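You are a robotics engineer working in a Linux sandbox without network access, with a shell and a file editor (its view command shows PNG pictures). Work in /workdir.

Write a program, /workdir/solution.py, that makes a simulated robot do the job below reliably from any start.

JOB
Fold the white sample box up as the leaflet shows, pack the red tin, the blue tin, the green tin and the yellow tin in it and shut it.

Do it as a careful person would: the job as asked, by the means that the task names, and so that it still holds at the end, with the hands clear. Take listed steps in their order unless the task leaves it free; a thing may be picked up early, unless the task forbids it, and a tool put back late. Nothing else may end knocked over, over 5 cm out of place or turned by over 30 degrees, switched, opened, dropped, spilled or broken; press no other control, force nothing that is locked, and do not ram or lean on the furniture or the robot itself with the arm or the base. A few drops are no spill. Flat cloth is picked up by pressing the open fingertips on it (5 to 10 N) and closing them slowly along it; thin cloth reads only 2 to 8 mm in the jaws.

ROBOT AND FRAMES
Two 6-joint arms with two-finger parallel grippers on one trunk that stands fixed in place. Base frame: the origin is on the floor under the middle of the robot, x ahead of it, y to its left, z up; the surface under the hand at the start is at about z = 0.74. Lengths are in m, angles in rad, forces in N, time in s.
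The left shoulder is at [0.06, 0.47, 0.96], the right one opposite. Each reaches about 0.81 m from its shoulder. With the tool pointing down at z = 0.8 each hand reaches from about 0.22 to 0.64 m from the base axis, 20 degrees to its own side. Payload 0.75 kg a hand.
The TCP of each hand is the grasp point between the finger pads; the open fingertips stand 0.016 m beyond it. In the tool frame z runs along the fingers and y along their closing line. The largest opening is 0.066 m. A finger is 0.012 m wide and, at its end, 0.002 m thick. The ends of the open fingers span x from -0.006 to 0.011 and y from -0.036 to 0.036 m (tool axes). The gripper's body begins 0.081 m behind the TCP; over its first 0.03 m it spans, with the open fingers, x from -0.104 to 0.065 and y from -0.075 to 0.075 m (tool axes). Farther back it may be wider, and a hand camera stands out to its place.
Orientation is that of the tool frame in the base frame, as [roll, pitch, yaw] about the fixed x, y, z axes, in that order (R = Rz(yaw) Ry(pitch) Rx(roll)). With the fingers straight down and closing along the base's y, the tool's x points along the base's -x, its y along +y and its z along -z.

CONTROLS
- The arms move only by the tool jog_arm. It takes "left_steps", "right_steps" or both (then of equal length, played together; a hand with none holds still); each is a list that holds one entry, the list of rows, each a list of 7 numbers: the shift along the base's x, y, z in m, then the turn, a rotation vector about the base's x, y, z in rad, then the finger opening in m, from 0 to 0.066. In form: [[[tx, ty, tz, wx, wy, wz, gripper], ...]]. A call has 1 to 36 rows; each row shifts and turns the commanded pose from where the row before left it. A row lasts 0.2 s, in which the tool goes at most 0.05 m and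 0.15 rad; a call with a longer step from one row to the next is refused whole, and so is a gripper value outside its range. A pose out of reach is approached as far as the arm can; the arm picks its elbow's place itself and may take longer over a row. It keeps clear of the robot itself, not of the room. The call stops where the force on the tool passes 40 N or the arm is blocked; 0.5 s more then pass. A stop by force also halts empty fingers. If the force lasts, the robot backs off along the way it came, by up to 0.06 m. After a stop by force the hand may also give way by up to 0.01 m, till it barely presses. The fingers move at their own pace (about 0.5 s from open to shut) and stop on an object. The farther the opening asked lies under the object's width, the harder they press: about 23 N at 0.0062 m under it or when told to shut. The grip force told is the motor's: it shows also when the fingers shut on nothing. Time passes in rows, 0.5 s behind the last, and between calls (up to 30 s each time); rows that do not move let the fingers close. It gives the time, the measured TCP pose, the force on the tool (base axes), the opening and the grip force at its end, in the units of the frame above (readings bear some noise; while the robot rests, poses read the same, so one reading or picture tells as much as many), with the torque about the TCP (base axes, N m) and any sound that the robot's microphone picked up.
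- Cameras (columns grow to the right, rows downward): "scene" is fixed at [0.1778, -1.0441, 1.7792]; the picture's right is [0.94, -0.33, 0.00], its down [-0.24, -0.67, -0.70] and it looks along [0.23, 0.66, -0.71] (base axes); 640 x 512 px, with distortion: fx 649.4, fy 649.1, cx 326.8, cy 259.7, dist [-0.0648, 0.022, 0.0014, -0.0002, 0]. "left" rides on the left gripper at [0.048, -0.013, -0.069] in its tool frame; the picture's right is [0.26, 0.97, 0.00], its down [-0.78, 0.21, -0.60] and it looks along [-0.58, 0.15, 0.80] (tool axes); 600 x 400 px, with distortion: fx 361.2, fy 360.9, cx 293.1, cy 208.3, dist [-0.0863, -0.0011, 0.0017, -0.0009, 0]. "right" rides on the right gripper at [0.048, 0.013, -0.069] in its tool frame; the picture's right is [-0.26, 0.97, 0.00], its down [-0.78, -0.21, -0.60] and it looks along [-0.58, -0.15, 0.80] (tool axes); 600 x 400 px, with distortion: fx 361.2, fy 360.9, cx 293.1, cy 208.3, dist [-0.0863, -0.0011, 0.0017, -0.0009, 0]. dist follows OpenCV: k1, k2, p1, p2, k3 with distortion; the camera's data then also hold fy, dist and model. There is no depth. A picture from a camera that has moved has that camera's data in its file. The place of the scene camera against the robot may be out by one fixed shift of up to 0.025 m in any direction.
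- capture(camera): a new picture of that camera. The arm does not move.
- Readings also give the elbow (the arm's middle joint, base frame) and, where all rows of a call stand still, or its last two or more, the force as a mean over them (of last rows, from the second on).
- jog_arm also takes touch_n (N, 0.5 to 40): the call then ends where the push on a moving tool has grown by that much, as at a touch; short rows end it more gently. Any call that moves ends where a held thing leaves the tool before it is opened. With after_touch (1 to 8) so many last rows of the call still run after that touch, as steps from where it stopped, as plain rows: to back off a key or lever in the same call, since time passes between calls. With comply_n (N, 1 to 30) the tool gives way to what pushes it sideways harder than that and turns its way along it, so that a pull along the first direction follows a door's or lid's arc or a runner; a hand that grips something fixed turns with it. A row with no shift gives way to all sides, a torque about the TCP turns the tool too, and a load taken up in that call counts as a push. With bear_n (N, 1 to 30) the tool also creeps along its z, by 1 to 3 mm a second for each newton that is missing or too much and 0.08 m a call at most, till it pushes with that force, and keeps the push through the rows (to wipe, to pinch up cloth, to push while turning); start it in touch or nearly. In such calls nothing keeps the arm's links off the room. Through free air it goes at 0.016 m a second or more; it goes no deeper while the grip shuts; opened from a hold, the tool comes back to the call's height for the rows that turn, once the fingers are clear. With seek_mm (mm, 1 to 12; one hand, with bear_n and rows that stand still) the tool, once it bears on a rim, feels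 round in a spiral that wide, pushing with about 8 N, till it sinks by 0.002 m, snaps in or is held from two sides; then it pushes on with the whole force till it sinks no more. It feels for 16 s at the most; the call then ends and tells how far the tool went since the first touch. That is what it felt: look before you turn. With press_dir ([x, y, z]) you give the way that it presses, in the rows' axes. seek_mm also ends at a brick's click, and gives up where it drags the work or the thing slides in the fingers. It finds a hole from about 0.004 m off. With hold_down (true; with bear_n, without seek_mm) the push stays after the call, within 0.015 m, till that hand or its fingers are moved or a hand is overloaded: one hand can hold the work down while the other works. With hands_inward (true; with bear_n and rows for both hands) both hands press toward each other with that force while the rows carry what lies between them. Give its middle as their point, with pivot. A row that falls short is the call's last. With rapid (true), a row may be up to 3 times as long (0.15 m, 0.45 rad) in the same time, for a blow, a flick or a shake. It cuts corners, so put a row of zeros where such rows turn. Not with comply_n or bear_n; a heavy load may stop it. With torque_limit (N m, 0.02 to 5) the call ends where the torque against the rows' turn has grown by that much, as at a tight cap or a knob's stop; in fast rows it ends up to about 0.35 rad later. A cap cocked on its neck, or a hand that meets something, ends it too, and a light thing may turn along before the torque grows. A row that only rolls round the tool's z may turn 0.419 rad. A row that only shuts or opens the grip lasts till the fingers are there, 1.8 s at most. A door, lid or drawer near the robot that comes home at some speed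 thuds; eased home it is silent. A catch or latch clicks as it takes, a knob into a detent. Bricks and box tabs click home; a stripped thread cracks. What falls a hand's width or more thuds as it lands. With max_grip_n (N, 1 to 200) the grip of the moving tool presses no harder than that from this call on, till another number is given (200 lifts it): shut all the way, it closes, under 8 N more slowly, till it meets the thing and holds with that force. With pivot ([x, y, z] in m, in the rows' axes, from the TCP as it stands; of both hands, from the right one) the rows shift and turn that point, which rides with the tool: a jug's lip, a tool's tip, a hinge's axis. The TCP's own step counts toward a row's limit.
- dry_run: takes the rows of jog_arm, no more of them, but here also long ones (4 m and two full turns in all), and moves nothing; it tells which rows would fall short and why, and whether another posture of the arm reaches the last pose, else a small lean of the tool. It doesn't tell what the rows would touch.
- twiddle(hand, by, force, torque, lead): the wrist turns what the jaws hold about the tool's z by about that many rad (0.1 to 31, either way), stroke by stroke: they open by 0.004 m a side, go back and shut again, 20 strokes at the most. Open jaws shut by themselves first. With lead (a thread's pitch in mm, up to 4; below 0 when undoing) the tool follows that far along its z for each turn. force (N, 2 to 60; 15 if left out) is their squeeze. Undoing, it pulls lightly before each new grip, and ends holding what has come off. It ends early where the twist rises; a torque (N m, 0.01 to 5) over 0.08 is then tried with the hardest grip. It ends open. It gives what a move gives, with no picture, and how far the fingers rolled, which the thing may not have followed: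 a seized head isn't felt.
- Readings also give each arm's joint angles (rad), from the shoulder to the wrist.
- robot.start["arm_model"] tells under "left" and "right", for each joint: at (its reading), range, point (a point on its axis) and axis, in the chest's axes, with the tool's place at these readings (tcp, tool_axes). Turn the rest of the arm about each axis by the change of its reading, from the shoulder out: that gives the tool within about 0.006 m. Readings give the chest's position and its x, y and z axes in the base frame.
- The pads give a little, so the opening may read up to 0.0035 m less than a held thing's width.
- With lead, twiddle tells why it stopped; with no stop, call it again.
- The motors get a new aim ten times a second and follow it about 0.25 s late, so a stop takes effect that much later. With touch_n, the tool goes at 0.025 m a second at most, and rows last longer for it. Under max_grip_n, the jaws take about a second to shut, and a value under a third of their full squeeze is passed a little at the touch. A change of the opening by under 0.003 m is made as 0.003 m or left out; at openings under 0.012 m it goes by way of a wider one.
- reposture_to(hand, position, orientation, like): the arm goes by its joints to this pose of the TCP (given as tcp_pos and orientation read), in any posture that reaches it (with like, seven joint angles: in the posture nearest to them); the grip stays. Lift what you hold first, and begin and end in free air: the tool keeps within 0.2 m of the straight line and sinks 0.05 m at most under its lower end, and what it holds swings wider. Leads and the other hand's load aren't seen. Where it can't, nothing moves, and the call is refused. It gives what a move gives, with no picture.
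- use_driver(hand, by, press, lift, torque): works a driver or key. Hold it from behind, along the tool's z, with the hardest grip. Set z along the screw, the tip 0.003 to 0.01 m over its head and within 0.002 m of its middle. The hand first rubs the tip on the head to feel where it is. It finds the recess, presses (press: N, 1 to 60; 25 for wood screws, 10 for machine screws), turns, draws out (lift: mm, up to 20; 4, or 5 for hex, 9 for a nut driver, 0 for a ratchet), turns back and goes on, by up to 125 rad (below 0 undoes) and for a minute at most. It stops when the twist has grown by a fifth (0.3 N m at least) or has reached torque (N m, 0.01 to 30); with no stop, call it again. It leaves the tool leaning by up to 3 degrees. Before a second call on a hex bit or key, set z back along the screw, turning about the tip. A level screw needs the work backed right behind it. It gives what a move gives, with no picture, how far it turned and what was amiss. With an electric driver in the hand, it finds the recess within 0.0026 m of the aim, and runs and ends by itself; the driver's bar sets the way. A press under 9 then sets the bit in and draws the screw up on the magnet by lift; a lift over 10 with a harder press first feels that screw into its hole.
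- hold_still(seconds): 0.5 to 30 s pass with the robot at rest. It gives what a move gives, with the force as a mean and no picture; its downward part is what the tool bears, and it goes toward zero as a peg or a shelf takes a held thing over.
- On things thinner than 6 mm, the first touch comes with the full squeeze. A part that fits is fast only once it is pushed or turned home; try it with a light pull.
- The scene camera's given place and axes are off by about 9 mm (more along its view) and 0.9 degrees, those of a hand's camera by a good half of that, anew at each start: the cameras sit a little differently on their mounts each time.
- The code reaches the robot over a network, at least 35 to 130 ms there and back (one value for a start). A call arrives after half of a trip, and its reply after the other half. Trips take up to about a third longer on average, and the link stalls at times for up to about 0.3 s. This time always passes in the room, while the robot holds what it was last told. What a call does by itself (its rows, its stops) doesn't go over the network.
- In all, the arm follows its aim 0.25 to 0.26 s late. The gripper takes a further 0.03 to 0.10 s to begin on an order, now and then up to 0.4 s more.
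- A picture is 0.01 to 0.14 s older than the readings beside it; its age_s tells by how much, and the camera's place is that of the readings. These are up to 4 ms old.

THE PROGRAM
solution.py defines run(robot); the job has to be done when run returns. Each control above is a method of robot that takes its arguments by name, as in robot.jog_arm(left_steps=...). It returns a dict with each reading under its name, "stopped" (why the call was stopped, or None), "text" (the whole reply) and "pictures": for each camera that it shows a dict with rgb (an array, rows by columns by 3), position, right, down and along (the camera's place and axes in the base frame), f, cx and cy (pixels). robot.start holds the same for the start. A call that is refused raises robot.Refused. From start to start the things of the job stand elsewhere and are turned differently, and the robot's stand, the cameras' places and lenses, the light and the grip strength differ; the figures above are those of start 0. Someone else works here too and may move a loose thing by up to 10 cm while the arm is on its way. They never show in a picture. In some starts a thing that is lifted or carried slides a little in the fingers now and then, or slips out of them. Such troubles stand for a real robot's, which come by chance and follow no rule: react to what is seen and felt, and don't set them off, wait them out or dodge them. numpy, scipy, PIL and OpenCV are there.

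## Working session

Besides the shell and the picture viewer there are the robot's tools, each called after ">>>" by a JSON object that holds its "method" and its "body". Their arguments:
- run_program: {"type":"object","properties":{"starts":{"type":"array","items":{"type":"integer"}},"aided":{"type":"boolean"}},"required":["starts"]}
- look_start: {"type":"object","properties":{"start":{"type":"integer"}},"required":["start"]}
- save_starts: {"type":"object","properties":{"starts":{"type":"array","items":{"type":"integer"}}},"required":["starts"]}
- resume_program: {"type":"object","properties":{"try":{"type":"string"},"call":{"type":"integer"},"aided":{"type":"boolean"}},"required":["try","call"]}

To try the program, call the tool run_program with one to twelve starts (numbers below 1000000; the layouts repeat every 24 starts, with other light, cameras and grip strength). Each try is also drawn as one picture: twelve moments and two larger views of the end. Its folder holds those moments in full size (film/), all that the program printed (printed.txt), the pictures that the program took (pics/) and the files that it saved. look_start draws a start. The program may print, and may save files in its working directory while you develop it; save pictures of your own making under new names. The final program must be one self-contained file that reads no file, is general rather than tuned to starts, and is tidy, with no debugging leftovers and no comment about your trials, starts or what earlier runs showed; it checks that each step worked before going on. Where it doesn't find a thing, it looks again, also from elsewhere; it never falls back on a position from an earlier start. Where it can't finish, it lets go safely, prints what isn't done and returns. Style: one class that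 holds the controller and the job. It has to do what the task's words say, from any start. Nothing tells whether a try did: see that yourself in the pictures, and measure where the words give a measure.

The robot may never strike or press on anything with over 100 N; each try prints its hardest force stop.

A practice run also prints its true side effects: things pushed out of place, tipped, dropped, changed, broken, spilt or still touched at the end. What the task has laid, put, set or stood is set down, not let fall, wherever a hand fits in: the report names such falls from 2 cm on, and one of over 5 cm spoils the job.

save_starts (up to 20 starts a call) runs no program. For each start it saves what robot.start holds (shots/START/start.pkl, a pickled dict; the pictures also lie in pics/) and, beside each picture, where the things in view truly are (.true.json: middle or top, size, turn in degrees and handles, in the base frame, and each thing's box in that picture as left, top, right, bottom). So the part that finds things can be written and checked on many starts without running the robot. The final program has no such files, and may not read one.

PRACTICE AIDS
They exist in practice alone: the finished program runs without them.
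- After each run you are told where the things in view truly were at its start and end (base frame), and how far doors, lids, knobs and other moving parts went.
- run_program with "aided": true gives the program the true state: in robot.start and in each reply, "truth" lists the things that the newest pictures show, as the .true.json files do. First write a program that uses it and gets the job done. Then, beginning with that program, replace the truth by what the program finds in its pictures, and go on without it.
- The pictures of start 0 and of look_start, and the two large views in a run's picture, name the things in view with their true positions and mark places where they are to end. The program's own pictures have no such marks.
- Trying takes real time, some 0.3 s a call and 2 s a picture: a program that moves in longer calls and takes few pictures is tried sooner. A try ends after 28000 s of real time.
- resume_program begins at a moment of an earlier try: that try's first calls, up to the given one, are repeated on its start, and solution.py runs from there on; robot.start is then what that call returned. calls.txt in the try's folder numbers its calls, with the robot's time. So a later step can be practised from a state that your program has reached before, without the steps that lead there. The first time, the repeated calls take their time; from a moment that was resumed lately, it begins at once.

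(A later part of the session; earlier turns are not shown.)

View /workdir/v/a.png

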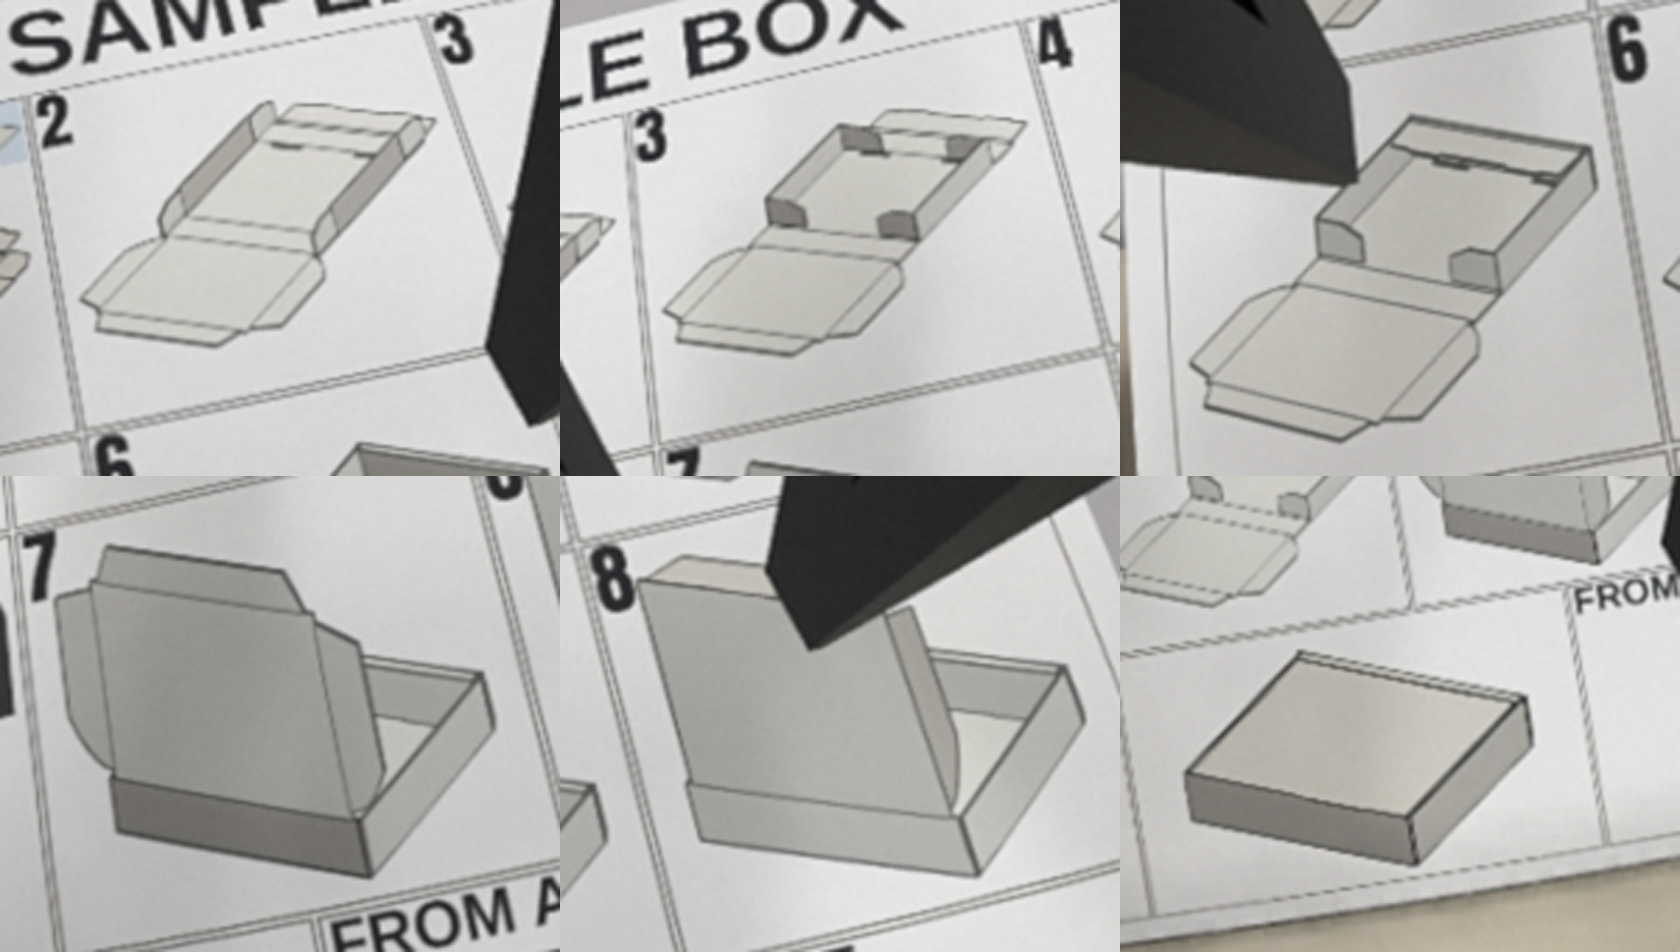

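```bash
cd /workdir; mkdir -p dev
cat > dev/kin.py <<'E'
import numpy as np, pickle
from scipy.spatial.transform import Rotation as Ro
np.set_printoptions(suppress=True,linewidth=200,precision=4)
for s in (0,1,5,9):
  d=pickle.load(open(f'/workdir/shots/{s}/start.pkl','rb'))
  for h in ('left','right'):
    m=d['arm_model'][h]
    P=np.array(m['point']);A=np.array(m['axis']);t=np.array(m['tcp']);R=np.array(m['tool_axes']).T
    for i in range(7):
        if i==2: continue
        Q=Ro.from_rotvec(-m['at'][i]*A[i]/np.linalg.norm(A[i])).as_matrix()
        P[i+1:]=(P[i+1:]-P[i])@Q.T+P[i]; A[i+1:]=A[i+1:]@Q.T; t=Q@(t-P[i])+P[i]; R=Q@R
    if s==0: print(h); print(np.c_[P,A])
    print(t,R.ravel(), np.array(m['at'])-d[h+'_joint angles'])
E
python3 dev/kin.py; grep -E "^(left|right)_(tcp_pos|orien|wrist_force)" runs/003_start0/printed.txt | head -24
```

```text
left
[[ 0.06    0.47   -0.048   0.      0.     -1.    ]
 [ 0.06    0.47    0.      0.      0.9999  0.    ]
 [ 0.06    0.47    0.      0.      0.      0.    ]
 [ 0.1196  0.47    0.3     0.      0.9999 -0.    ]
 [ 0.1196  0.47    0.5    -0.0001  0.     -1.    ]
 [ 0.1196  0.47    0.6001  0.      0.9999 -0.    ]
 [ 0.1196  0.47    0.7049 -0.0001  0.     -1.    ]]
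[0.1195 0.47   0.7999] [ 1.      0.0009 -0.0007 -0.0009  1.     -0.      0.0007 -0.      1.    ] [-0.0009 -0.0008  0.      0.0003  0.     -0.0002 -0.001 ]
right
[[ 0.06   -0.47   -0.0481  0.      0.      1.    ]
 [ 0.06   -0.47    0.      0.      1.      0.    ]
 [ 0.06   -0.47    0.      0.      0.      0.    ]
 [ 0.1196 -0.4699  0.3     0.      1.      0.    ]
 [ 0.1195 -0.47    0.5     0.0001  0.      1.    ]
 [ 0.1196 -0.47    0.6     0.0001  1.      0.    ]
 [ 0.1196 -0.47    0.7047  0.0001  0.      1.    ]]
[ 0.1196 -0.47    0.7997] [ 1.     -0.0007 -0.0007  0.0007  1.      0.      0.0007 -0.      1.    ] [0.0007 0.     0.     0.0002 0.0007 0.0003 0.0002]
[0.1195 0.4699 0.7996] [ 1.      0.0009 -0.0008 -0.001   1.     -0.0001  0.0008  0.      1.    ] [ 0.0011 -0.0003  0.     -0.0005  0.001   0.0012 -0.0005]
[ 0.1196 -0.47    0.7997] [ 1.     -0.0006 -0.0008  0.0006  1.      0.0001  0.0008 -0.0001  1.    ] [-0.0002 -0.0012  0.      0.001   0.0007 -0.0007 -0.0007]
[0.1194 0.47   0.7997] [ 1.      0.0009 -0.0007 -0.0009  1.      0.0001  0.0008 -0.0001  1.    ] [-0.0002 -0.0005  0.      0.0004  0.0009 -0.0006  0.0005]
[ 0.1195 -0.47    0.7997] [ 1.     -0.0008 -0.0007  0.0008  1.      0.      0.0007 -0.      1.    ] [ 0.0005  0.0003  0.     -0.0009 -0.0003 -0.0002  0.0001]
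[0.1194 0.47   0.7998] [ 1.      0.0009 -0.0007 -0.0009  1.     -0.      0.0008  0.      1.    ] [ 0.001   0.001   0.      0.0009  0.0004  0.0004 -0.0002]
[ 0.1194 -0.47    0.7997] [ 1.     -0.0009 -0.0009  0.0008  1.      0.0001  0.0009 -0.0001  1.    ] [ 0.0009 -0.0002  0.      0.0002  0.     -0.0003  0.0006]
left_tcp_pos: [0.2877, 0.0387, 1.0684]
left_orientation: [3.129, -0.005, 3.14]
left_wrist_force: [1.3, -2.9, 2.2]
right_tcp_pos: [0.5023, -0.4, 0.9732]
right_orientation: [3.137, 0.475, -2.962]
right_wrist_force: [14.8, 3.6, 0.0]
left_tcp_pos: [0.2877, 0.0388, 1.0683]
left_orientation: [3.129, -0.005, 3.14]
left_wrist_force: [1.5, -2.8, 1.4]
right_tcp_pos: [0.6154, -0.3329, 0.9485]
right_orientation: [3.137, 0.791, -2.963]
right_wrist_force: [-13.3, -5.1, 1.0]
left_tcp_pos: [0.2877, 0.0388, 1.0683]
left_orientation: [3.129, -0.005, 3.14]
left_wrist_force: [0.4, -1.7, 1.2]
right_tcp_pos: [0.6177, -0.4896, 0.933]
right_orientation: [3.121, 0.772, -2.969]
right_wrist_force: [-2.5, 1.8, -6.2]
left_tcp_pos: [0.2877, 0.0389, 1.0683]
left_orientation: [3.13, -0.007, 3.14]
left_wrist_force: [0.7, -1.7, 1.4]
right_tcp_pos: [0.4501, -0.3537, 0.9906]
right_orientation: [-3.136, -0.014, -3.14]
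right_wrist_force: [-2.5, -0.6, -6.4]
```

```bash
cd /workdir; cat > dev/base.py <<'E'
import numpy as np, pickle, cv2
from scipy.spatial.transform import Rotation as Ro
np.set_printoptions(suppress=True,linewidth=200,precision=4)
SH={'left':np.array([0.06,0.47,0.96]),'right':np.array([0.06,-0.47,0.96])}
LIM=np.array([[-3.054,3.054],[-1.815,1.2217],[0.035,3.1],[-3.054,3.054],[-1.8326,2.199],[-3.054,3.054]])
def Rx(a): c,s=np.cos(a),np.sin(a); return np.array([[1,0,0],[0,c,-s],[0,s,c]])
def Ry(a): c,s=np.cos(a),np.sin(a); return np.array([[c,0,s],[0,1,0],[-s,0,c]])
def Rz(a): c,s=np.cos(a),np.sin(a); return np.array([[c,-s,0],[s,c,0],[0,0,1]])
def rv(w): return Ro.from_rotvec(w).as_matrix()
def lg(R): return Ro.from_matrix(R).as_rotvec()
rad=np.radians; deg=np.degrees
def canon(h,j):
    q=np.array(j)[[0,1,3,4,5,6]]
    return q*[-1,1,1,-1,1,-1] if h=='left' else q
def fk(h,q,full=False):
    R=Rz(q[0]); p=SH[h].copy(); P=[p];A=[R[:,2]]
    P.append(p);A.append(R[:,1]); R=R@Ry(q[1]); p=p+R@[0.05955,0,0.3]
    P.append(p);A.append(R[:,1]); R=R@Ry(q[2]); p=p+R@[0,0,0.3]
    P.append(p);A.append(R[:,2]); R=R@Rz(q[3])
    P.append(p);A.append(R[:,1]); R=R@Ry(q[4])
    P.append(p);A.append(R[:,2]); R=R@Rz(q[5]); p=p+R@[0,0,0.19974]
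    return (p,R,np.array(P),np.array(A)) if full else (p,R)
def ik(h,p,R):
    w=p-0.19974*R[:,2]-SH[h]; q1=np.arctan2(w[1],w[0]); r=np.hypot(w[0],w[1]); d=np.hypot(r,w[2])
    L1=np.hypot(0.3,0.05955); o=np.arctan2(0.05955,0.3)
    c=(d*d-L1*L1-0.09)/(2*L1*0.3)
    if abs(c)>1: return None
    e=np.arccos(c); q2=np.arctan2(r,w[2])-np.arctan2(0.3*np.sin(e),L1+0.3*c)-o; q3=e+o
    M=(Rz(q1)@Ry(q2+q3)).T@R
    return np.array([q1,q2,q3,np.arctan2(M[1,2],M[0,2]),np.arccos(np.clip(M[2,2],-1,1)),np.arctan2(M[2,1],-M[2,0])])
def ok(h,p,R):
    q=ik(h,p,R); return q is not None and bool(np.all(q>LIM[:,0]) and np.all(q<LIM[:,1]))
DOWN=np.diag([-1.,1,-1])
def orient(az,tilt=0,roll=0):
    """fingers point toward azimuth az, tilt from straight down; roll 0 = camera side toward the rear/below (degrees)"""
    return Rz(rad(az))@Ry(-rad(tilt))@DOWN@Rz(rad(roll))
class Dev:
    def __init__(s,robot):
        s.robot=robot; s.r=robot.start; s.log=[('start',{},robot.start)]
        s.cmd={h:s.pose(h) for h in SH}; s.g={h:s.r[h+'_grip_width'] for h in SH}
    def pose(s,h): return np.array(s.r[h+'_tcp_pos']),Ro.from_euler('xyz',s.r[h+'_orientation']).as_matrix()
    def call(s,name,**k):
        r=getattr(s.robot,name)(**k); s.log.append((name,k,r))
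        if 'left_tcp_pos' in r: s.r=r
        for key in r:
            if 'reach' in key: print(len(s.log)-1,key,r[key])
        if r['stopped']: print(len(s.log)-1,'STOP',r['stopped'])
        return r
    def go(s,v=0.03,still=0,opts={},**T):
        n=1;D={}
        for h,t in T.items():
            p0,R0=s.cmd[h]; p,R=np.array(t[0]),t[1]
            if len(t)>2: s.g[h]=t[2]
            if not ok(h,p,R): print('not reachable',h,p,ik(h,p,R))
            D[h]=np.r_[p-p0,lg(R@R0.T)]; s.cmd[h]=(p,R)
            n=max(n,int(max(np.linalg.norm(D[h][:3])/v,np.linalg.norm(D[h][3:])/0.14))+1)
        return s.call('jog_arm',**{h+'_steps':[[list(map(float,d/n))+[s.g[h]]]*n+[[0]*6+[s.g[h]]]*still] for h,d in D.items()},**opts)
    def cap(s,c): return s.call('capture',camera=c)
    def save(s): pickle.dump([(n,k,dict(r)) for n,k,r in s.log],open('log.pkl','wb'))
E
cat > dev/e1.py <<'E'
def run(robot):
    d=Dev(robot)
    try:
        b=[t for t in robot.start['truth'] if t['name']=='white sample box'][0]; c=np.array(b['centre'])
        rng=np.random.default_rng(1)
        park={'left':([0.35,0.33,0.98],orient(-25)),'right':([0.35,-0.33,0.98],orient(25))}
        for h,sg in(('right',1),('left',-1)):
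            d.go(**park)
            k=0
            while k<14:
                p=np.r_[c[:2]+rng.uniform([-0.13,-0.12],[0.08,0.12]),rng.uniform(0.79,0.92)]
                az=deg(np.arctan2(*(p-SH[h])[[1,0]]))
                da=rng.uniform(-50,50)
                R=orient(az+da,rng.uniform(-5,35),da+rng.uniform(-120,120))
                cam=p+R@[0.048,0.013*sg,-0.069]; v=R@[-0.58,-0.15*sg,0.8]
                hit=cam+v*(0.74-cam[2])/v[2]
                q=ik(h,p,R)
                if not ok(h,p,R) or q[1]>1.1 or v[2]>-0.6 or np.linalg.norm(hit-c)>0.06: continue
                k+=1
                r=d.go(still=2,**{h:(p,R)}); d.cap(h)
                print(h,k,p,(d.pose(h)[0]-p)*1000,deg(canon(h,r[h+'_joint angles'])-q),r[h+'_wrist_force'])
        d.go(**park)
        d.cap('scene')
        # look at the left gripper with the right camera
        d.go(right=([0.36,-0.10,0.93],orient(75,54,0)),left=([0.35,0.03,0.90],orient(-60,0,0)))
        for roll in(-150,-105,-60,-15,30,75,120):
            d.go(still=2,left=([0.35,0.03,0.90],orient(-60,0,roll))); d.cap('right')
        d.go(still=2,left=([0.35,0.03,0.90],orient(-60,0,30),0.0)); d.cap('right'); d.cap('left')
    finally: d.save()
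E
cat dev/base.py dev/e1.py > solution.py
```

```text
(no output)
```

>>> {"method": "run_program", "body": {"starts": [12], "aided": true}}

```text
start 12: the program ran to its end; ended at 89 s after 78 calls; force stops 0; side effects: none; picture: runs/004_start12/film.png
truly, at the start (base frame, m): white sample box middle [0.365, -0.014, 0.741], turned -7.0 degrees; red tin middle [0.348, -0.279, 0.754], turned -93.0 degrees; white sample box inside top [0.365, -0.012, 0.743], turned -7.0 degrees; blue tin middle [0.425, -0.267, 0.754], turned -84.0 degrees; green tin middle [0.502, -0.255, 0.754], turned -75.0 degrees; yellow tin middle [0.579, -0.244, 0.754], turned -66.0 degrees; white sample box left side middle [0.254, 0.0, 0.741], turned to 0.0 degrees (shut 90.0, open 0.0); white sample box left front ear middle [0.242, -0.101, 0.741], turned to 0.0 degrees (shut 90.0, open 0.0); white sample box front wall middle [0.352, -0.114, 0.741], turned to -0.0 degrees (shut 90.0, open 0.0); white sample box left back ear middle [0.267, 0.1, 0.741], turned to 0.0 degrees (shut 90.0, open 0.0); white sample box wall top middle [0.349, -0.137, 0.741], turned to -0.0 degrees (shut 90.0, open 0.0); white sample box back wall middle [0.377, 0.087, 0.741], turned to -0.0 degrees (shut 90.0, open 0.0); white sample box inner wall middle [0.346, -0.159, 0.741], turned to -0.0 degrees (shut 90.0, open 0.0); white sample box right side middle [0.475, -0.027, 0.741], turned to 0.0 degrees (shut 90.0, open 0.0); white sample box right front ear middle [0.462, -0.129, 0.741], turned to -0.0 degrees (shut 90.0, open 0.0); white sample box left lid wing middle [0.289, 0.197, 0.741], turned to 0.0 degrees (shut 90.0, open 0.0)
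truly, at the end (base frame, m): white sample box middle [0.365, -0.014, 0.741], turned -7.0 degrees; red tin middle [0.348, -0.279, 0.754], turned -93.0 degrees; white sample box inside top [0.365, -0.012, 0.743], turned -7.0 degrees; blue tin middle [0.425, -0.267, 0.754], turned -84.0 degrees; green tin middle [0.502, -0.255, 0.754], turned -75.0 degrees; yellow tin middle [0.579, -0.244, 0.754], turned -66.0 degrees; white sample box left side middle [0.254, 0.0, 0.741], turned to 0.0 degrees (shut 90.0, open 0.0); white sample box left front ear middle [0.242, -0.101, 0.741], turned to 0.0 degrees (shut 90.0, open 0.0); white sample box left back ear middle [0.267, 0.1, 0.741], turned to 0.0 degrees (shut 90.0, open 0.0); white sample box front wall middle [0.352, -0.114, 0.741], turned to -0.0 degrees (shut 90.0, open 0.0); white sample box back wall middle [0.377, 0.087, 0.741], turned to -0.0 degrees (shut 90.0, open 0.0); white sample box wall top middle [0.349, -0.137, 0.741], turned to -0.0 degrees (shut 90.0, open 0.0); white sample box inner wall middle [0.346, -0.159, 0.741], turned to -0.0 degrees (shut 90.0, open 0.0); white sample box right side middle [0.475, -0.027, 0.741], turned to 0.0 degrees (shut 90.0, open 0.0); white sample box left lid wing middle [0.289, 0.197, 0.741], turned to 0.0 degrees (shut 90.0, open 0.0); white sample box right front ear middle [0.462, -0.129, 0.741], turned to -0.0 degrees (shut 90.0, open 0.0)
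truly, parts that move: white sample box left side turns from 90 (shut) to 0 (open) degrees: 0 at the start, 0 to 0 on the way, 0 at the end; white sample box left front ear turns from 90 (shut) to 0 (open) degrees: 0 at the start, 0 to 0 on the way, 0 at the end; white sample box front wall turns from 90 (shut) to 0 (open) degrees: -0 at the start, -0 to -0 on the way, -0 at the end; white sample box left back ear turns from 90 (shut) to 0 (open) degrees: 0 at the start, 0 to 0 on the way, 0 at the end; white sample box wall top turns from 90 (shut) to 0 (open) degrees: -0 at the start, -0 to -0 on the way, -0 at the end; white sample box back wall turns from 90 (shut) to 0 (open) degrees: -0 at the start, -0 to -0 on the way, -0 at the end; white sample box inner wall turns from 90 (shut) to 0 (open) degrees: -0 at the start, -0 to -0 on the way, -0 at the end; white sample box right side turns from 90 (shut) to 0 (open) degrees: 0 at the start, 0 to 0 on the way, 0 at the end
 m and 0.07 rad)
left 11 [0.2491 0.0098 0.8486] [ 74.5059 -52.6357 -17.7573] [-11.3247  17.4408 -19.6803 107.7579  18.5471  88.6008] [8.7, -15.5, 0.1]
53 left hand out of reach, approached as far as the arm can row 1 (row 1: the arm would meet the robot's body; short by 0.004 m and 0.122 rad)
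left 12 [0.3056 0.0212 0.8572] [ 16.6175 -64.9059 -26.0315] [-11.5826   4.0476  13.5521  67.9072 -27.2053  20.5673] [8.1, -15.6, -0.4]
55 left hand out of reach, approached as far as the arm can row 1 (row 1: the arm would meet the robot's body; short by 0.006 m and 0.14 rad)
left 13 [ 0.3552 -0.0247  0.7912] [-33.1807 -18.97    39.9366] [-15.3063 -18.6236  43.6276  72.42   -37.8176 148.2831] [7.9, -13.9, -0.4]
57 left hand out of reach, approached as far as the arm can row 6 (row 6: the arm can't take that pose from this posture; short by 0.006 m and 0.122 rad)
left 14 [ 0.2978 -0.0045  0.8462] [-10.5924 -33.3622  -5.0266] [ -3.6198 -13.8334  41.6293 135.3362 -70.6142  30.0071] [3.9, -11.6, -9.3]
59 left hand out of reach, approached as far as the arm can row 3 (row 3: joint 4 at its end (1 is at the shoulder); short by 0.021 m and 0.017 rad)
61 left hand out of reach, approached as far as the arm can row 2 (row 2: joint 4 at its end (1 is at the shoulder); short by 0.027 m and 0.07 rad)
62 left hand out of reach, approached as far as the arm can row 1 (row 1: the arm can't take that pose from this posture; short by 0.001 m and 0.122 rad)
64 left hand out of reach, approached as far as the arm can row 1 (row 1: joint 4 at its end (1 is at the shoulder); short by 0.002 m and 0.122 rad)
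66 left hand out of reach, approached as far as the arm can row 1 (row 1: joint 4 at its end (1 is at the shoulder); short by 0.001 m and 0.122 rad)
68 left hand out of reach, approached as far as the arm can row 1 (row 1: joint 4 at its end (1 is at the shoulder); short by 0.001 m and 0.122 rad)
70 left hand out of reach, approached as far as the arm can row 1 (row 1: joint 4 at its end (1 is at the shoulder); short by 0.001 m and 0.122 rad)
72 left hand out of reach, approached as far as the arm can row 1 (row 1: joint 4 at its end (1 is at the shoulder); short by 0.001 m and 0.122 rad)
74 left hand out of reach, approached as far as the arm can row 1 (row 1: joint 4 at its end (1 is at the shoulder); short by 0.001 m and 0.122 rad)
76 left hand out of reach, approached as far as the arm can row 1 (row 1: the arm can't take that pose from this posture; short by 0.001 m and 0.122 rad)
```

```bash
cd /workdir; head -30 runs/004_start12/printed.txt | cut -c1-200; ls runs/004_start12
```

```text
right 1 [ 0.2433 -0.0071  0.8497] [-0.1145 -3.1614  1.3863] [ 0.0974 -0.3431  0.3446 -0.4352  0.6807  0.3994] [-2.7, -12.1, 0.7]
right 2 [0.2661 0.0627 0.8788] [-1.1636 -1.3104 -2.9273] [ 0.2991 -0.0105  0.6712 -0.6264 -0.3177  0.3706] [-9.8, -23.9, -1.9]
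right 3 [ 0.258  -0.0852  0.8269] [ -2.6443  -5.378  -10.0948] [-0.0507  0.9697  0.5912  0.2446 -0.1261 -0.2971] [6.3, 12.7, -5.8]
right 4 [ 0.3798 -0.0139  0.8   ] [-1.8223 -2.9855 -0.9209] [-0.3837  0.2336 -0.2139  0.9968  1.167  -0.7135] [-11.3, -16.3, 1.9]
right 5 [ 0.3921 -0.0277  0.8172] [-0.8258 -1.7693 -0.5065] [-0.2874  0.1188 -0.2281  0.6892  0.6741 -0.6643] [-13.2, -16.9, 1.9]
right 6 [0.3677 0.0139 0.7942] [ -3.368   -8.6321 -21.2706] [-0.0091  1.8344  0.4012 -1.3965  0.0381  1.2803] [11.9, 13.0, -6.9]
right 7 [0.2921 0.0043 0.8947] [  1.3251  -6.5259 -22.0083] [-0.2232  2.2572  0.2014 -0.5375  0.2772  0.2463] [-0.4, -1.4, -8.9]
right 8 [ 0.2763 -0.0756  0.8542] [ -3.6162  -3.8383 -12.6207] [ 0.2036  1.416   0.3128 -0.2556  0.2351  0.5519] [6.2, 13.7, -3.4]
right 9 [ 0.2687 -0.0279  0.8471] [-0.531  -5.2631  0.0738] [-0.1006 -0.8204  1.4253 -0.0813 -0.6614 -0.0387] [-5.5, -13.5, -0.2]
right 10 [ 0.3437 -0.1031  0.8582] [ -1.9397  -3.2602 -13.0493] [-0.3576  1.9866 -0.7659  0.9486  1.455  -1.0731] [6.1, 9.3, -5.0]
right 11 [0.281  0.0099 0.8589] [ 0.4321 -6.7723 -1.7923] [-0.2371 -0.7281  1.3837 -0.5616 -0.313   0.3586] [-4.6, -13.9, 0.7]
right 12 [ 0.2807 -0.0147  0.8027] [-0.2725 -3.0362  2.3703] [ 0.3697 -0.5324  0.1496 -3.1085  1.012   3.2518] [1.9, 3.3, 6.0]
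right 13 [ 0.3349 -0.0628  0.8653] [ 0.9045 -4.9848 -0.2355] [-0.4278 -0.5813  1.1576  0.0383 -0.4066 -0.0354] [-8.9, -13.1, -0.3]
right 14 [ 0.2629 -0.018   0.8366] [  1.1897  -5.7606 -13.5573] [-0.4664  1.4916 -0.0165  0.027   0.4431 -0.2665] [6.6, 14.1, -5.1]
left 1 [0.3258 0.0789 0.8986] [-1.9038  3.6362  5.7621] [ 0.7402 -0.2652 -1.2176 -2.3194  2.9789  1.8125] [-6.6, 13.1, 0.4]
left 2 [0.285  0.0192 0.8585] [-0.2442  3.658   7.5639] [ 0.3217 -1.3048  0.631  -0.4653  0.59    0.5766] [-4.9, 11.4, 1.1]
left 3 [0.3343 0.0043 0.8372] [-2.7777  1.9958  6.2669] [ 0.504  -0.6123  0.0455 -1.5805  1.2455  0.3461] [-11.4, 17.9, 0.4]
left 4 [0.4006 0.0112 0.8172] [-2.9261  0.5638  1.5831] [-0.0308  1.1877 -2.9622 -1.1383  4.3157  0.7199] [5.5, -9.2, 1.7]
left 5 [0.419  0.0815 0.9186] [-0.1652  0.2122 -9.7083] [-0.0677  3.0515 -3.7499  0.1796  4.5987 -0.3785] [13.9, -13.6, -0.2]
left 6 [0.3563 0.0227 0.8434] [ 0.3915  1.3361 10.4053] [ 0.2024  0.1229 -2.8797 -1.0409  4.9179  1.2245] [0.2, -0.8, 4.1]
43 left hand out of reach, approached as far as the arm can row 9 (row 9: joint 6 at its end (1 is at the shoulder); short by 0.001 m and 0.07 rad)
left 7 [0.3397 0.006  0.8595] [  5.0474  12.1105 -18.2537] [ -8.9095  -4.3998   9.6117  40.2559 -19.9426 225.9148] [8.1, -14.2, -4.1]
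45 left hand out of reach, approached as far as the arm can row 1 (row 1: joint 6 at its end (1 is at the shoulder); short by 0.008 m and 0.105 rad)
left 8 [0.2692 0.0756 0.8454] [ 74.192  -55.011   -4.7625] [  1.59     3.8032  -0.9266   9.5907 -26.2622 198.0816] [9.3, -14.1, -4.7]
left 9 [ 0.3023 -0.0231  0.8358] [ 75.1597 -53.9989   7.5487] [ -2.8479  28.8659 -52.0515  18.869   38.0538 201.834 ] [-8.9, 28.6, 1.2]
49 left hand out of reach, approached as far as the arm can row 1 (row 1: joint 2 at its end (1 is at the shoulder); short by 0.011 m and 0.07 rad)
left 10 [ 0.3512 -0.0405  0.8755] [ 31.648  -42.5684 -23.9973] [-12.0721  25.5016 -38.6302  42.9516  16.7293 188.4797] [-6.5, 17.9, 1.7]
51 left hand out of reach, approached as far as the arm can row 4 (row 4: the arm would meet the robot's body; short by 0.012 m and 0.07 rad)
left 11 [0.2491 0.0098 0.8486] [ 74.5059 -52.6357 -17.7573] [-11.3247  17.4408 -19.6803 107.7579  18.5471  88.6008] [8.7, -15.5, 0.1]
53 left hand out of reach, approached as far as the arm can row 1 (row 1: the arm would meet the robot's body; short by 0.004 m and 0.122 rad)
calls.txt
film
film.png
log.pkl
pics
printed.txt
solution.py
```

```bash
cd /workdir
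cat > dev/vis.py <<'E'
from base import *
def proj(pic,P,cam=None):
    p,R=cam if cam is not None else campose(pic)
    X=(np.asarray(P)-p)@R; z=np.maximum(X[...,2],1e-4); x=X[...,0]/z; y=X[...,1]/z
    k1,k2,p1,p2,_=pic['dist']; r2=np.minimum(x*x+y*y,2.0); f=1+k1*r2+k2*r2*r2
    return np.stack([(x*f+2*p1*x*y+p2*(r2+2*x*x))*pic['f']+pic['cx'],(y*f+p1*(r2+2*y*y)+2*p2*x*y)*pic['fy']+pic['cy']],-1)
def campose(pic):
    R=np.c_[pic['right'],pic['down'],pic['along']]; u,_,v=np.linalg.svd(R)
    return np.array(pic['position']),u@v
def rays(pic,uv):
    K=np.array([[pic['f'],0,pic['cx']],[0,pic['fy'],pic['cy']],[0,0,1]])
    n=cv2.undistortPoints(np.array(uv,float).reshape(-1,1,2),K,np.array(pic['dist'],float)).reshape(-1,2)
    return np.c_[n,np.ones(len(n))]
def rectify(pic,cam,c,yaw,z=0.743,res=0.0005):
    X,Y=np.meshgrid(np.arange(-0.16,0.16,res),np.arange(0.33,-0.2,-res))
    P=np.stack([X,Y,0*X],-1)@Rz(yaw).T+[c[0],c[1],z]
    uv=proj(pic,P,cam).astype(np.float32)
    return cv2.remap(pic['rgb'],uv[...,0],uv[...,1],cv2.INTER_CUBIC)
def mosaic(L,n,path,sc=1):
    L=[cv2.resize(np.ascontiguousarray(a),None,fx=sc,fy=sc,interpolation=cv2.INTER_AREA if sc<1 else cv2.INTER_CUBIC) for a in L]
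    H=max(a.shape[0] for a in L);W=max(a.shape[1] for a in L)
    L=[np.pad(a,((0,H-a.shape[0]),(0,W-a.shape[1]),(0,0))) for a in L]
    while len(L)%n: L.append(L[0]*0)
    cv2.imwrite(path,np.vstack([np.hstack(L[i:i+n]) for i in range(0,len(L),n)])[:,:,::-1])
def load(n):
    import glob
    return pickle.load(open(sorted(glob.glob(f'/workdir/runs/{n:03d}_*'))[0]+'/log.pkl','rb'))
E
cd dev; python3 -c "
from vis import *
L=load(4)
P=[(i,r['pictures'][k['camera']]) for i,(n,k,r) in enumerate(L) if n=='capture']
print([i for i,p in P]); print(L[3][2].keys()); print(L[3][2]['text'])
ims=[]
for i,p in P[:20]:
    a=p['rgb'][::-1,::-1].copy(); cv2.putText(a,str(i),(10,50),0,1.5,(255,255,0),3); ims.append(a)
mosaic(ims,5,'../v/a.png',0.55)
"
```

```text
[3, 5, 7, 9, 11, 13, 15, 17, 19, 21, 23, 25, 27, 29, 32, 34, 36, 38, 40, 42, 44, 46, 48, 50, 52, 54, 56, 58, 60, 63, 65, 67, 69, 71, 73, 75, 77, 78]
dict_keys(['stopped', 'text', 'taken', 'truth', 'pictures'])
taken
```

View /workdir/v/a.png

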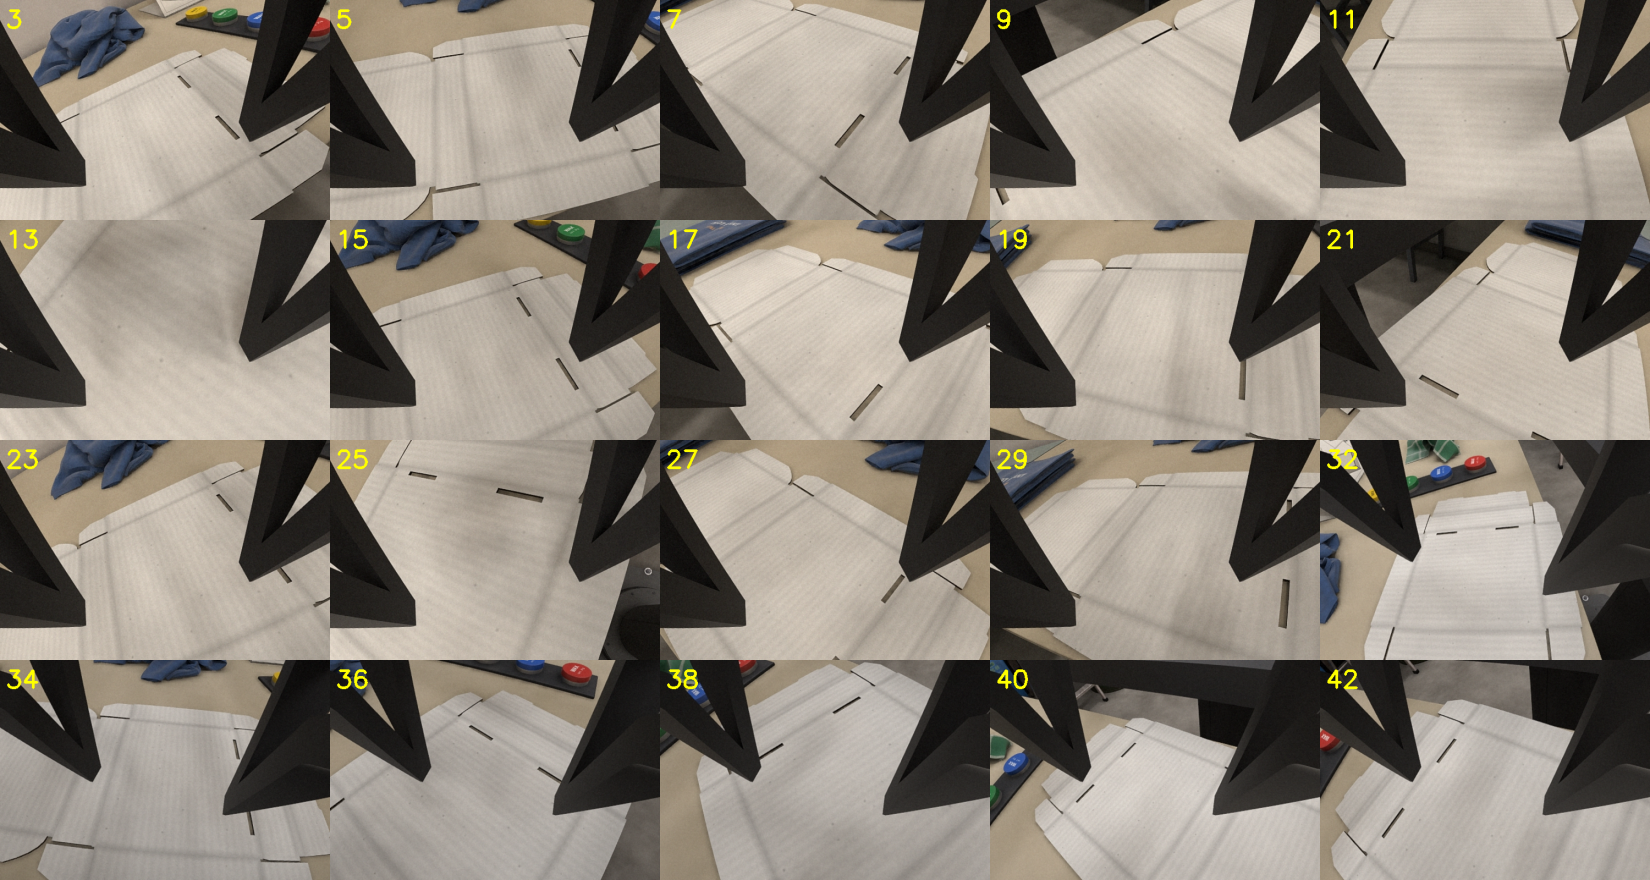

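```bash
cd /workdir/dev; python3 -c "
from vis import *
import json
L=load(4)
ims=[]
p=L[60][2]['pictures']['scene']
for i,c in((32,'left'),(34,'left')):
    p=L[i][2]['pictures'][c]; ims.append(rectify(p,None,[0.365,-0.014],rad(-7)))
p=json.load(open('../runs/003_start0/pics/010_left.json')); p['rgb']=cv2.imread('../runs/003_start0/pics/010_left.png')[:,:,::-1].copy()
ims.append(rectify(p,None,[0.427,0.019],rad(24)))
mosaic(ims,3,'../v/a.png',1)
"
```

```text
(no output)
```

View /workdir/v/a.png

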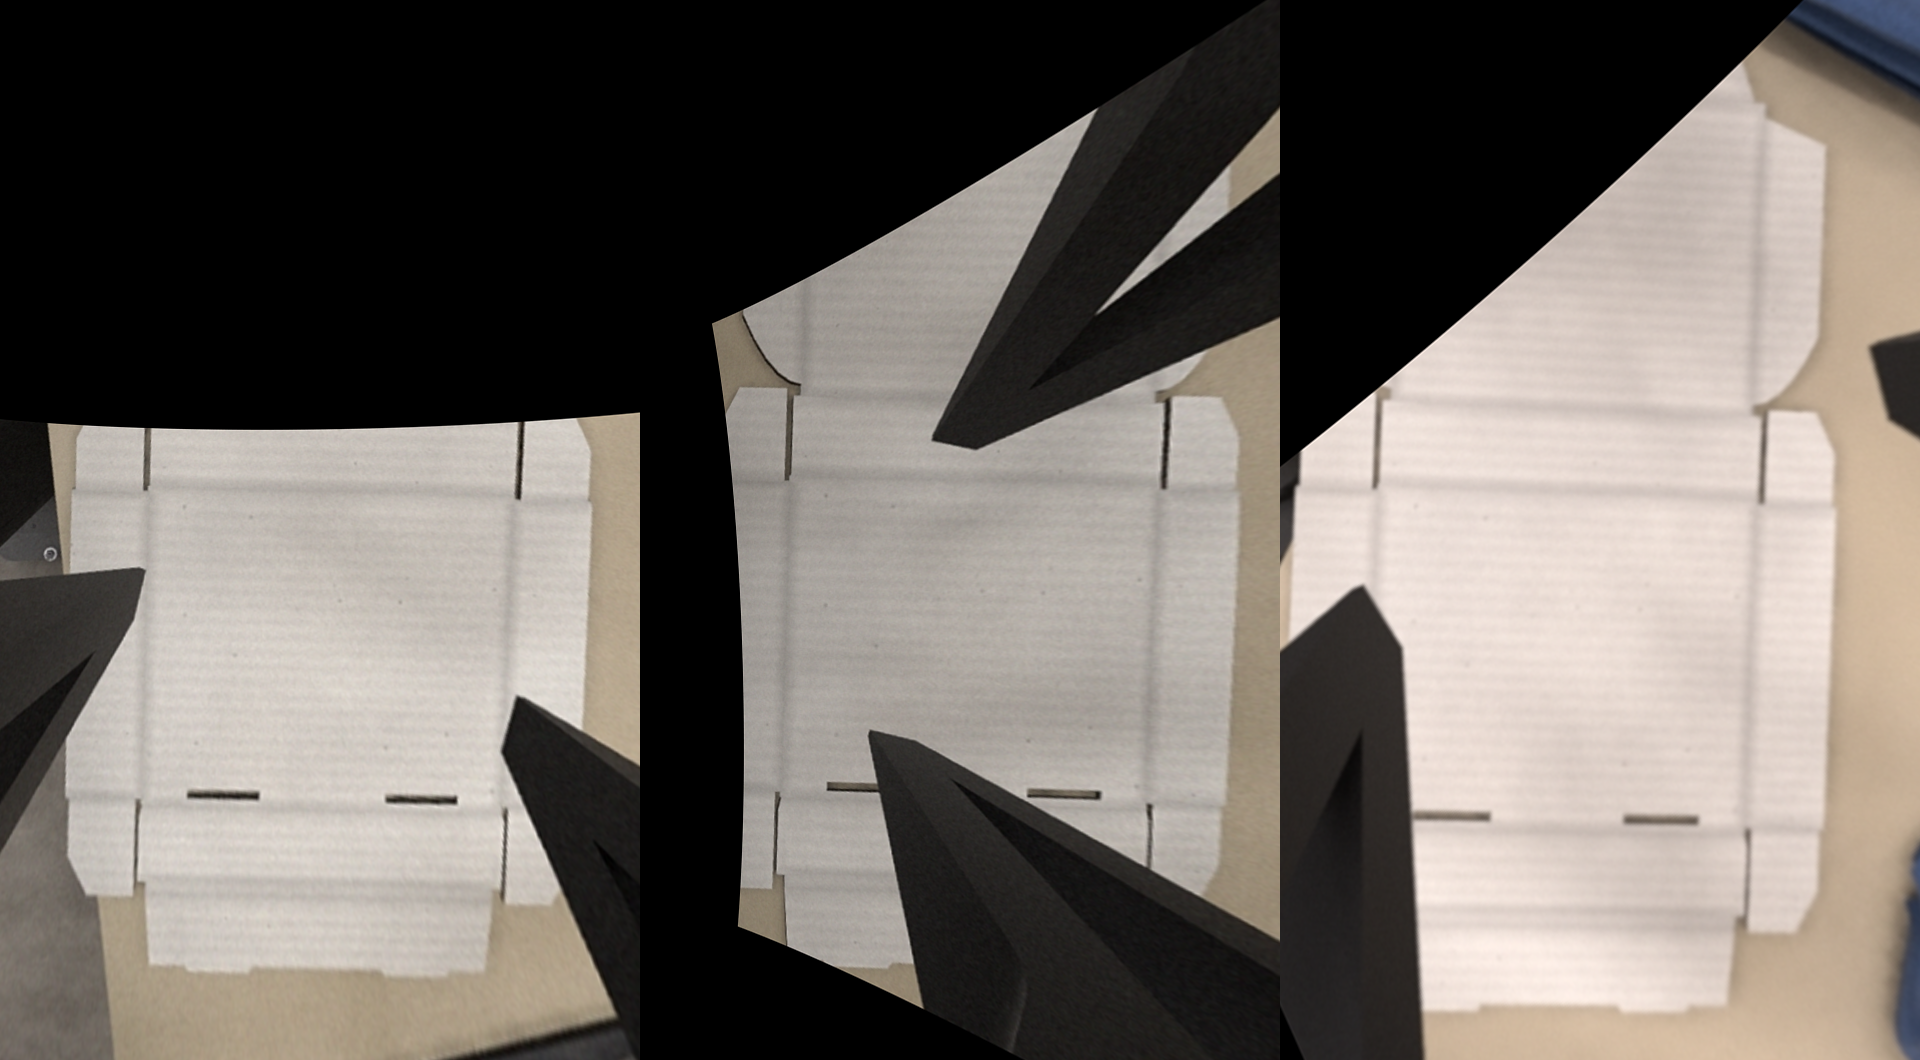

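```bash
cd /workdir/dev
cat >> base.py <<'E'
def jac(h,q):
    p,R,P,A=fk(h,q,True); return np.vstack([np.cross(A,p-P).T,A.T])
def tau(h,r):
    q=canon(h,r[h+'_joint angles']); return jac(h,q).T@np.r_[r.get(h+'_mean force',r[h+'_wrist_force']),r[h+'_wrist_torque']]
E
python3 -c "
from vis import *
L=load(4)
h='right'
r=L[0][2]; p=np.array(r[h+'_tcp_pos']);R=Ro.from_euler('xyz',r[h+'_orientation']).as_matrix()
for n,k,r in L[:36]:
    if n=='jog_arm':
        for row in k.get(h+'_steps',[[]])[0]: p=p+row[:3]; R=rv(row[3:6])@R
        q=canon(h,r[h+'_joint angles']); print(np.round(deg(q)),np.round(deg(q-ik(h,p,R)),2),np.round(tau(h,r),2), np.round((fk(h,q)[0]-r[h+'_tcp_pos'])*1000,1))
"
cat > e2.py <<'E'
def run(robot):
    d=Dev(robot); h='right'
    def show(tag):
        r=d.r;q=canon(h,r[h+'_joint angles']);p,R=d.cmd[h]
        print(tag,r['time_s'],np.round(p*1000),np.round((d.pose(h)[0]-p)*1000,1),np.round(deg(q-ik(h,p,R)),2),np.round(tau(h,r),2))
    try:
        d.go(left=([0.35,0.33,0.98],orient(-25)),right=([0.35,-0.33,0.98],orient(25)))
        p=np.array([0.40,-0.08,0.85]);R=orient(50,25)
        d.go(right=(p,R)); show('arrive')
        for k in range(3): d.call('hold_still',seconds=2); show('hold')
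        for k in range(3): d.go(still=4,right=(p,R)); show('zero rows')
        for ax,nm in(([0,0,1],'z'),([0.64,0.77,0],'r'),([-0.77,0.64,0],'t')):
            for sg in(1,-1):
                for k in range(7):
                    p=p+np.array(ax)*0.004*sg; d.go(right=(p,R)); show(nm+str(sg))
        for v in(0.004,0.03):
          for ax,nm in(([0,0,1],'Z'),([0.64,0.77,0],'R'),([-0.77,0.64,0],'T')):
            for sg in(1,-1):
                p=p+np.array(ax)*0.05*sg; d.go(v=v,right=(p,R)); show(nm+str(sg)); d.call('hold_still',seconds=2); show('hold')
    finally: d.save()
E
cat base.py e2.py > ../solution.py
```

```text
[ 26.  -4. 111.   0.  74.   1.] [-0.16  0.7  -0.43  0.29  0.5  -0.2 ] [ 0.17 -0.31 -3.73  0.19 -1.93  0.03] [ 0.1 -0.3  0.3]
[ 75.  28.  94. -22.  47. 105.] [ 0.1  -0.34  0.34 -0.44  0.68  0.4 ] [-0.8   0.67  3.81  0.36  2.03  0.04] [-0.  -0.3 -0.2]
[69. 49. 48.  1. 81. 72.] [ 0.3  -0.01  0.67 -0.63 -0.32  0.37] [ 0.08  1.58  4.52 -0.06  3.61  0.01] [-0.2  0.1 -0.5]
[ 64.  24. 106.  -3.  44.  22.] [-0.05  0.97  0.59  0.24 -0.13 -0.3 ] [ 0.26  0.42 -3.86  0.09 -2.34  0.05] [-0.2  0.1  0.2]
[ 55.  50.  62.   1.  66. -89.] [-0.38  0.23 -0.21  1.    1.17 -0.71] [ 0.32  1.88  5.27 -0.03  3.53 -0.02] [ 0.2 -0.2 -0.5]
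[ 54.  53.  52.  -2.  79. -46.] [-0.29  0.12 -0.23  0.69  0.67 -0.66] [ 0.12  2.37  5.43  0.16  3.92 -0.02] [0.2 0.2 0.5]
[52. 45. 81. 24. 37. 78.] [-0.01  1.83  0.4  -1.4   0.04  1.28] [-1.51  0.87 -3.97  0.1  -2.66 -0.03] [ 0.1 -0.1 -0.1]
[65. 37. 71. -3. 69. 80.] [-0.22  2.26  0.2  -0.54  0.28  0.25] [-0.27  3.29  1.74  0.04 -0.28  0.06] [0.  0.4 0.3]
[ 61.  21. 106.   1.  41.  10.] [ 0.2   1.42  0.31 -0.26  0.24  0.55] [ 0.45  0.48 -3.9   0.09 -2.25 -0.02] [ 0.  -0.6 -0.2]
[64. 28. 93.  3. 49. 39.] [-0.1  -0.82  1.43 -0.08 -0.66 -0.04] [ 0.07  1.17  4.43 -0.17  2.31 -0.07] [-0.6  0.5 -0. ]
[ 51.  23. 102.   3.  43. -73.] [-0.36  1.99 -0.77  0.95  1.45 -1.07] [ 0.26  0.61 -3.54  0.11 -2.34 -0.  ] [ 0.   0.  -0.1]
[66. 29. 89. -3. 43. 78.] [-0.24 -0.73  1.38 -0.56 -0.31  0.36] [-0.38  0.88  4.39 -0.04  2.44 -0.02] [0.4 0.1 1. ]
[ 64.  29. 104.  -1.  20. 121.] [ 0.37 -0.53  0.15 -3.11  1.01  3.25] [ 0.12 -2.53 -2.28  0.09 -0.55  0.06] [-0.6  0.4 -0.1]
[56. 33. 80.  0. 68.  6.] [-0.43 -0.58  1.16  0.04 -0.41 -0.04] [0.04 1.4  4.7  0.08 2.74 0.03] [-0.2 -0.3 -0.4]
[65. 28. 99.  3. 35. 31.] [-0.47  1.49 -0.02  0.03  0.44 -0.27] [-0.42  0.85 -3.79  0.01 -2.23  0.05] [ 0.3 -0.1  0.3]
[ 26.  -3. 111.   0.  74.   1.] [-0.04  1.33  0.2   0.29 -0.19 -0.2 ] [ 0.14  2.03  1.24  0.18 -0.76  0.04] [-0.6  0.3  0.1]
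[ 25.  -4. 111.   0.  74.   1.] [-0.27  1.22  0.08  0.17 -0.07 -0.25] [ 0.26  1.87  0.76  0.23 -0.91  0.06] [ 0.1 -0.3 -0.3]
[ 25.  -4. 111.   0.  74.   1.] [-0.27  1.1  -0.03  0.17 -0.02 -0.25] [ 0.2   1.47  0.15  0.25 -1.05  0.07] [ 0.1 -0.1  0.2]
[ 25.  -4. 111.   0.  74.   1.] [-0.27  1.1  -0.15  0.17 -0.02 -0.25] [ 0.1   1.27 -0.09  0.1  -1.01  0.03] [-0.1 -0.2  0.1]
```

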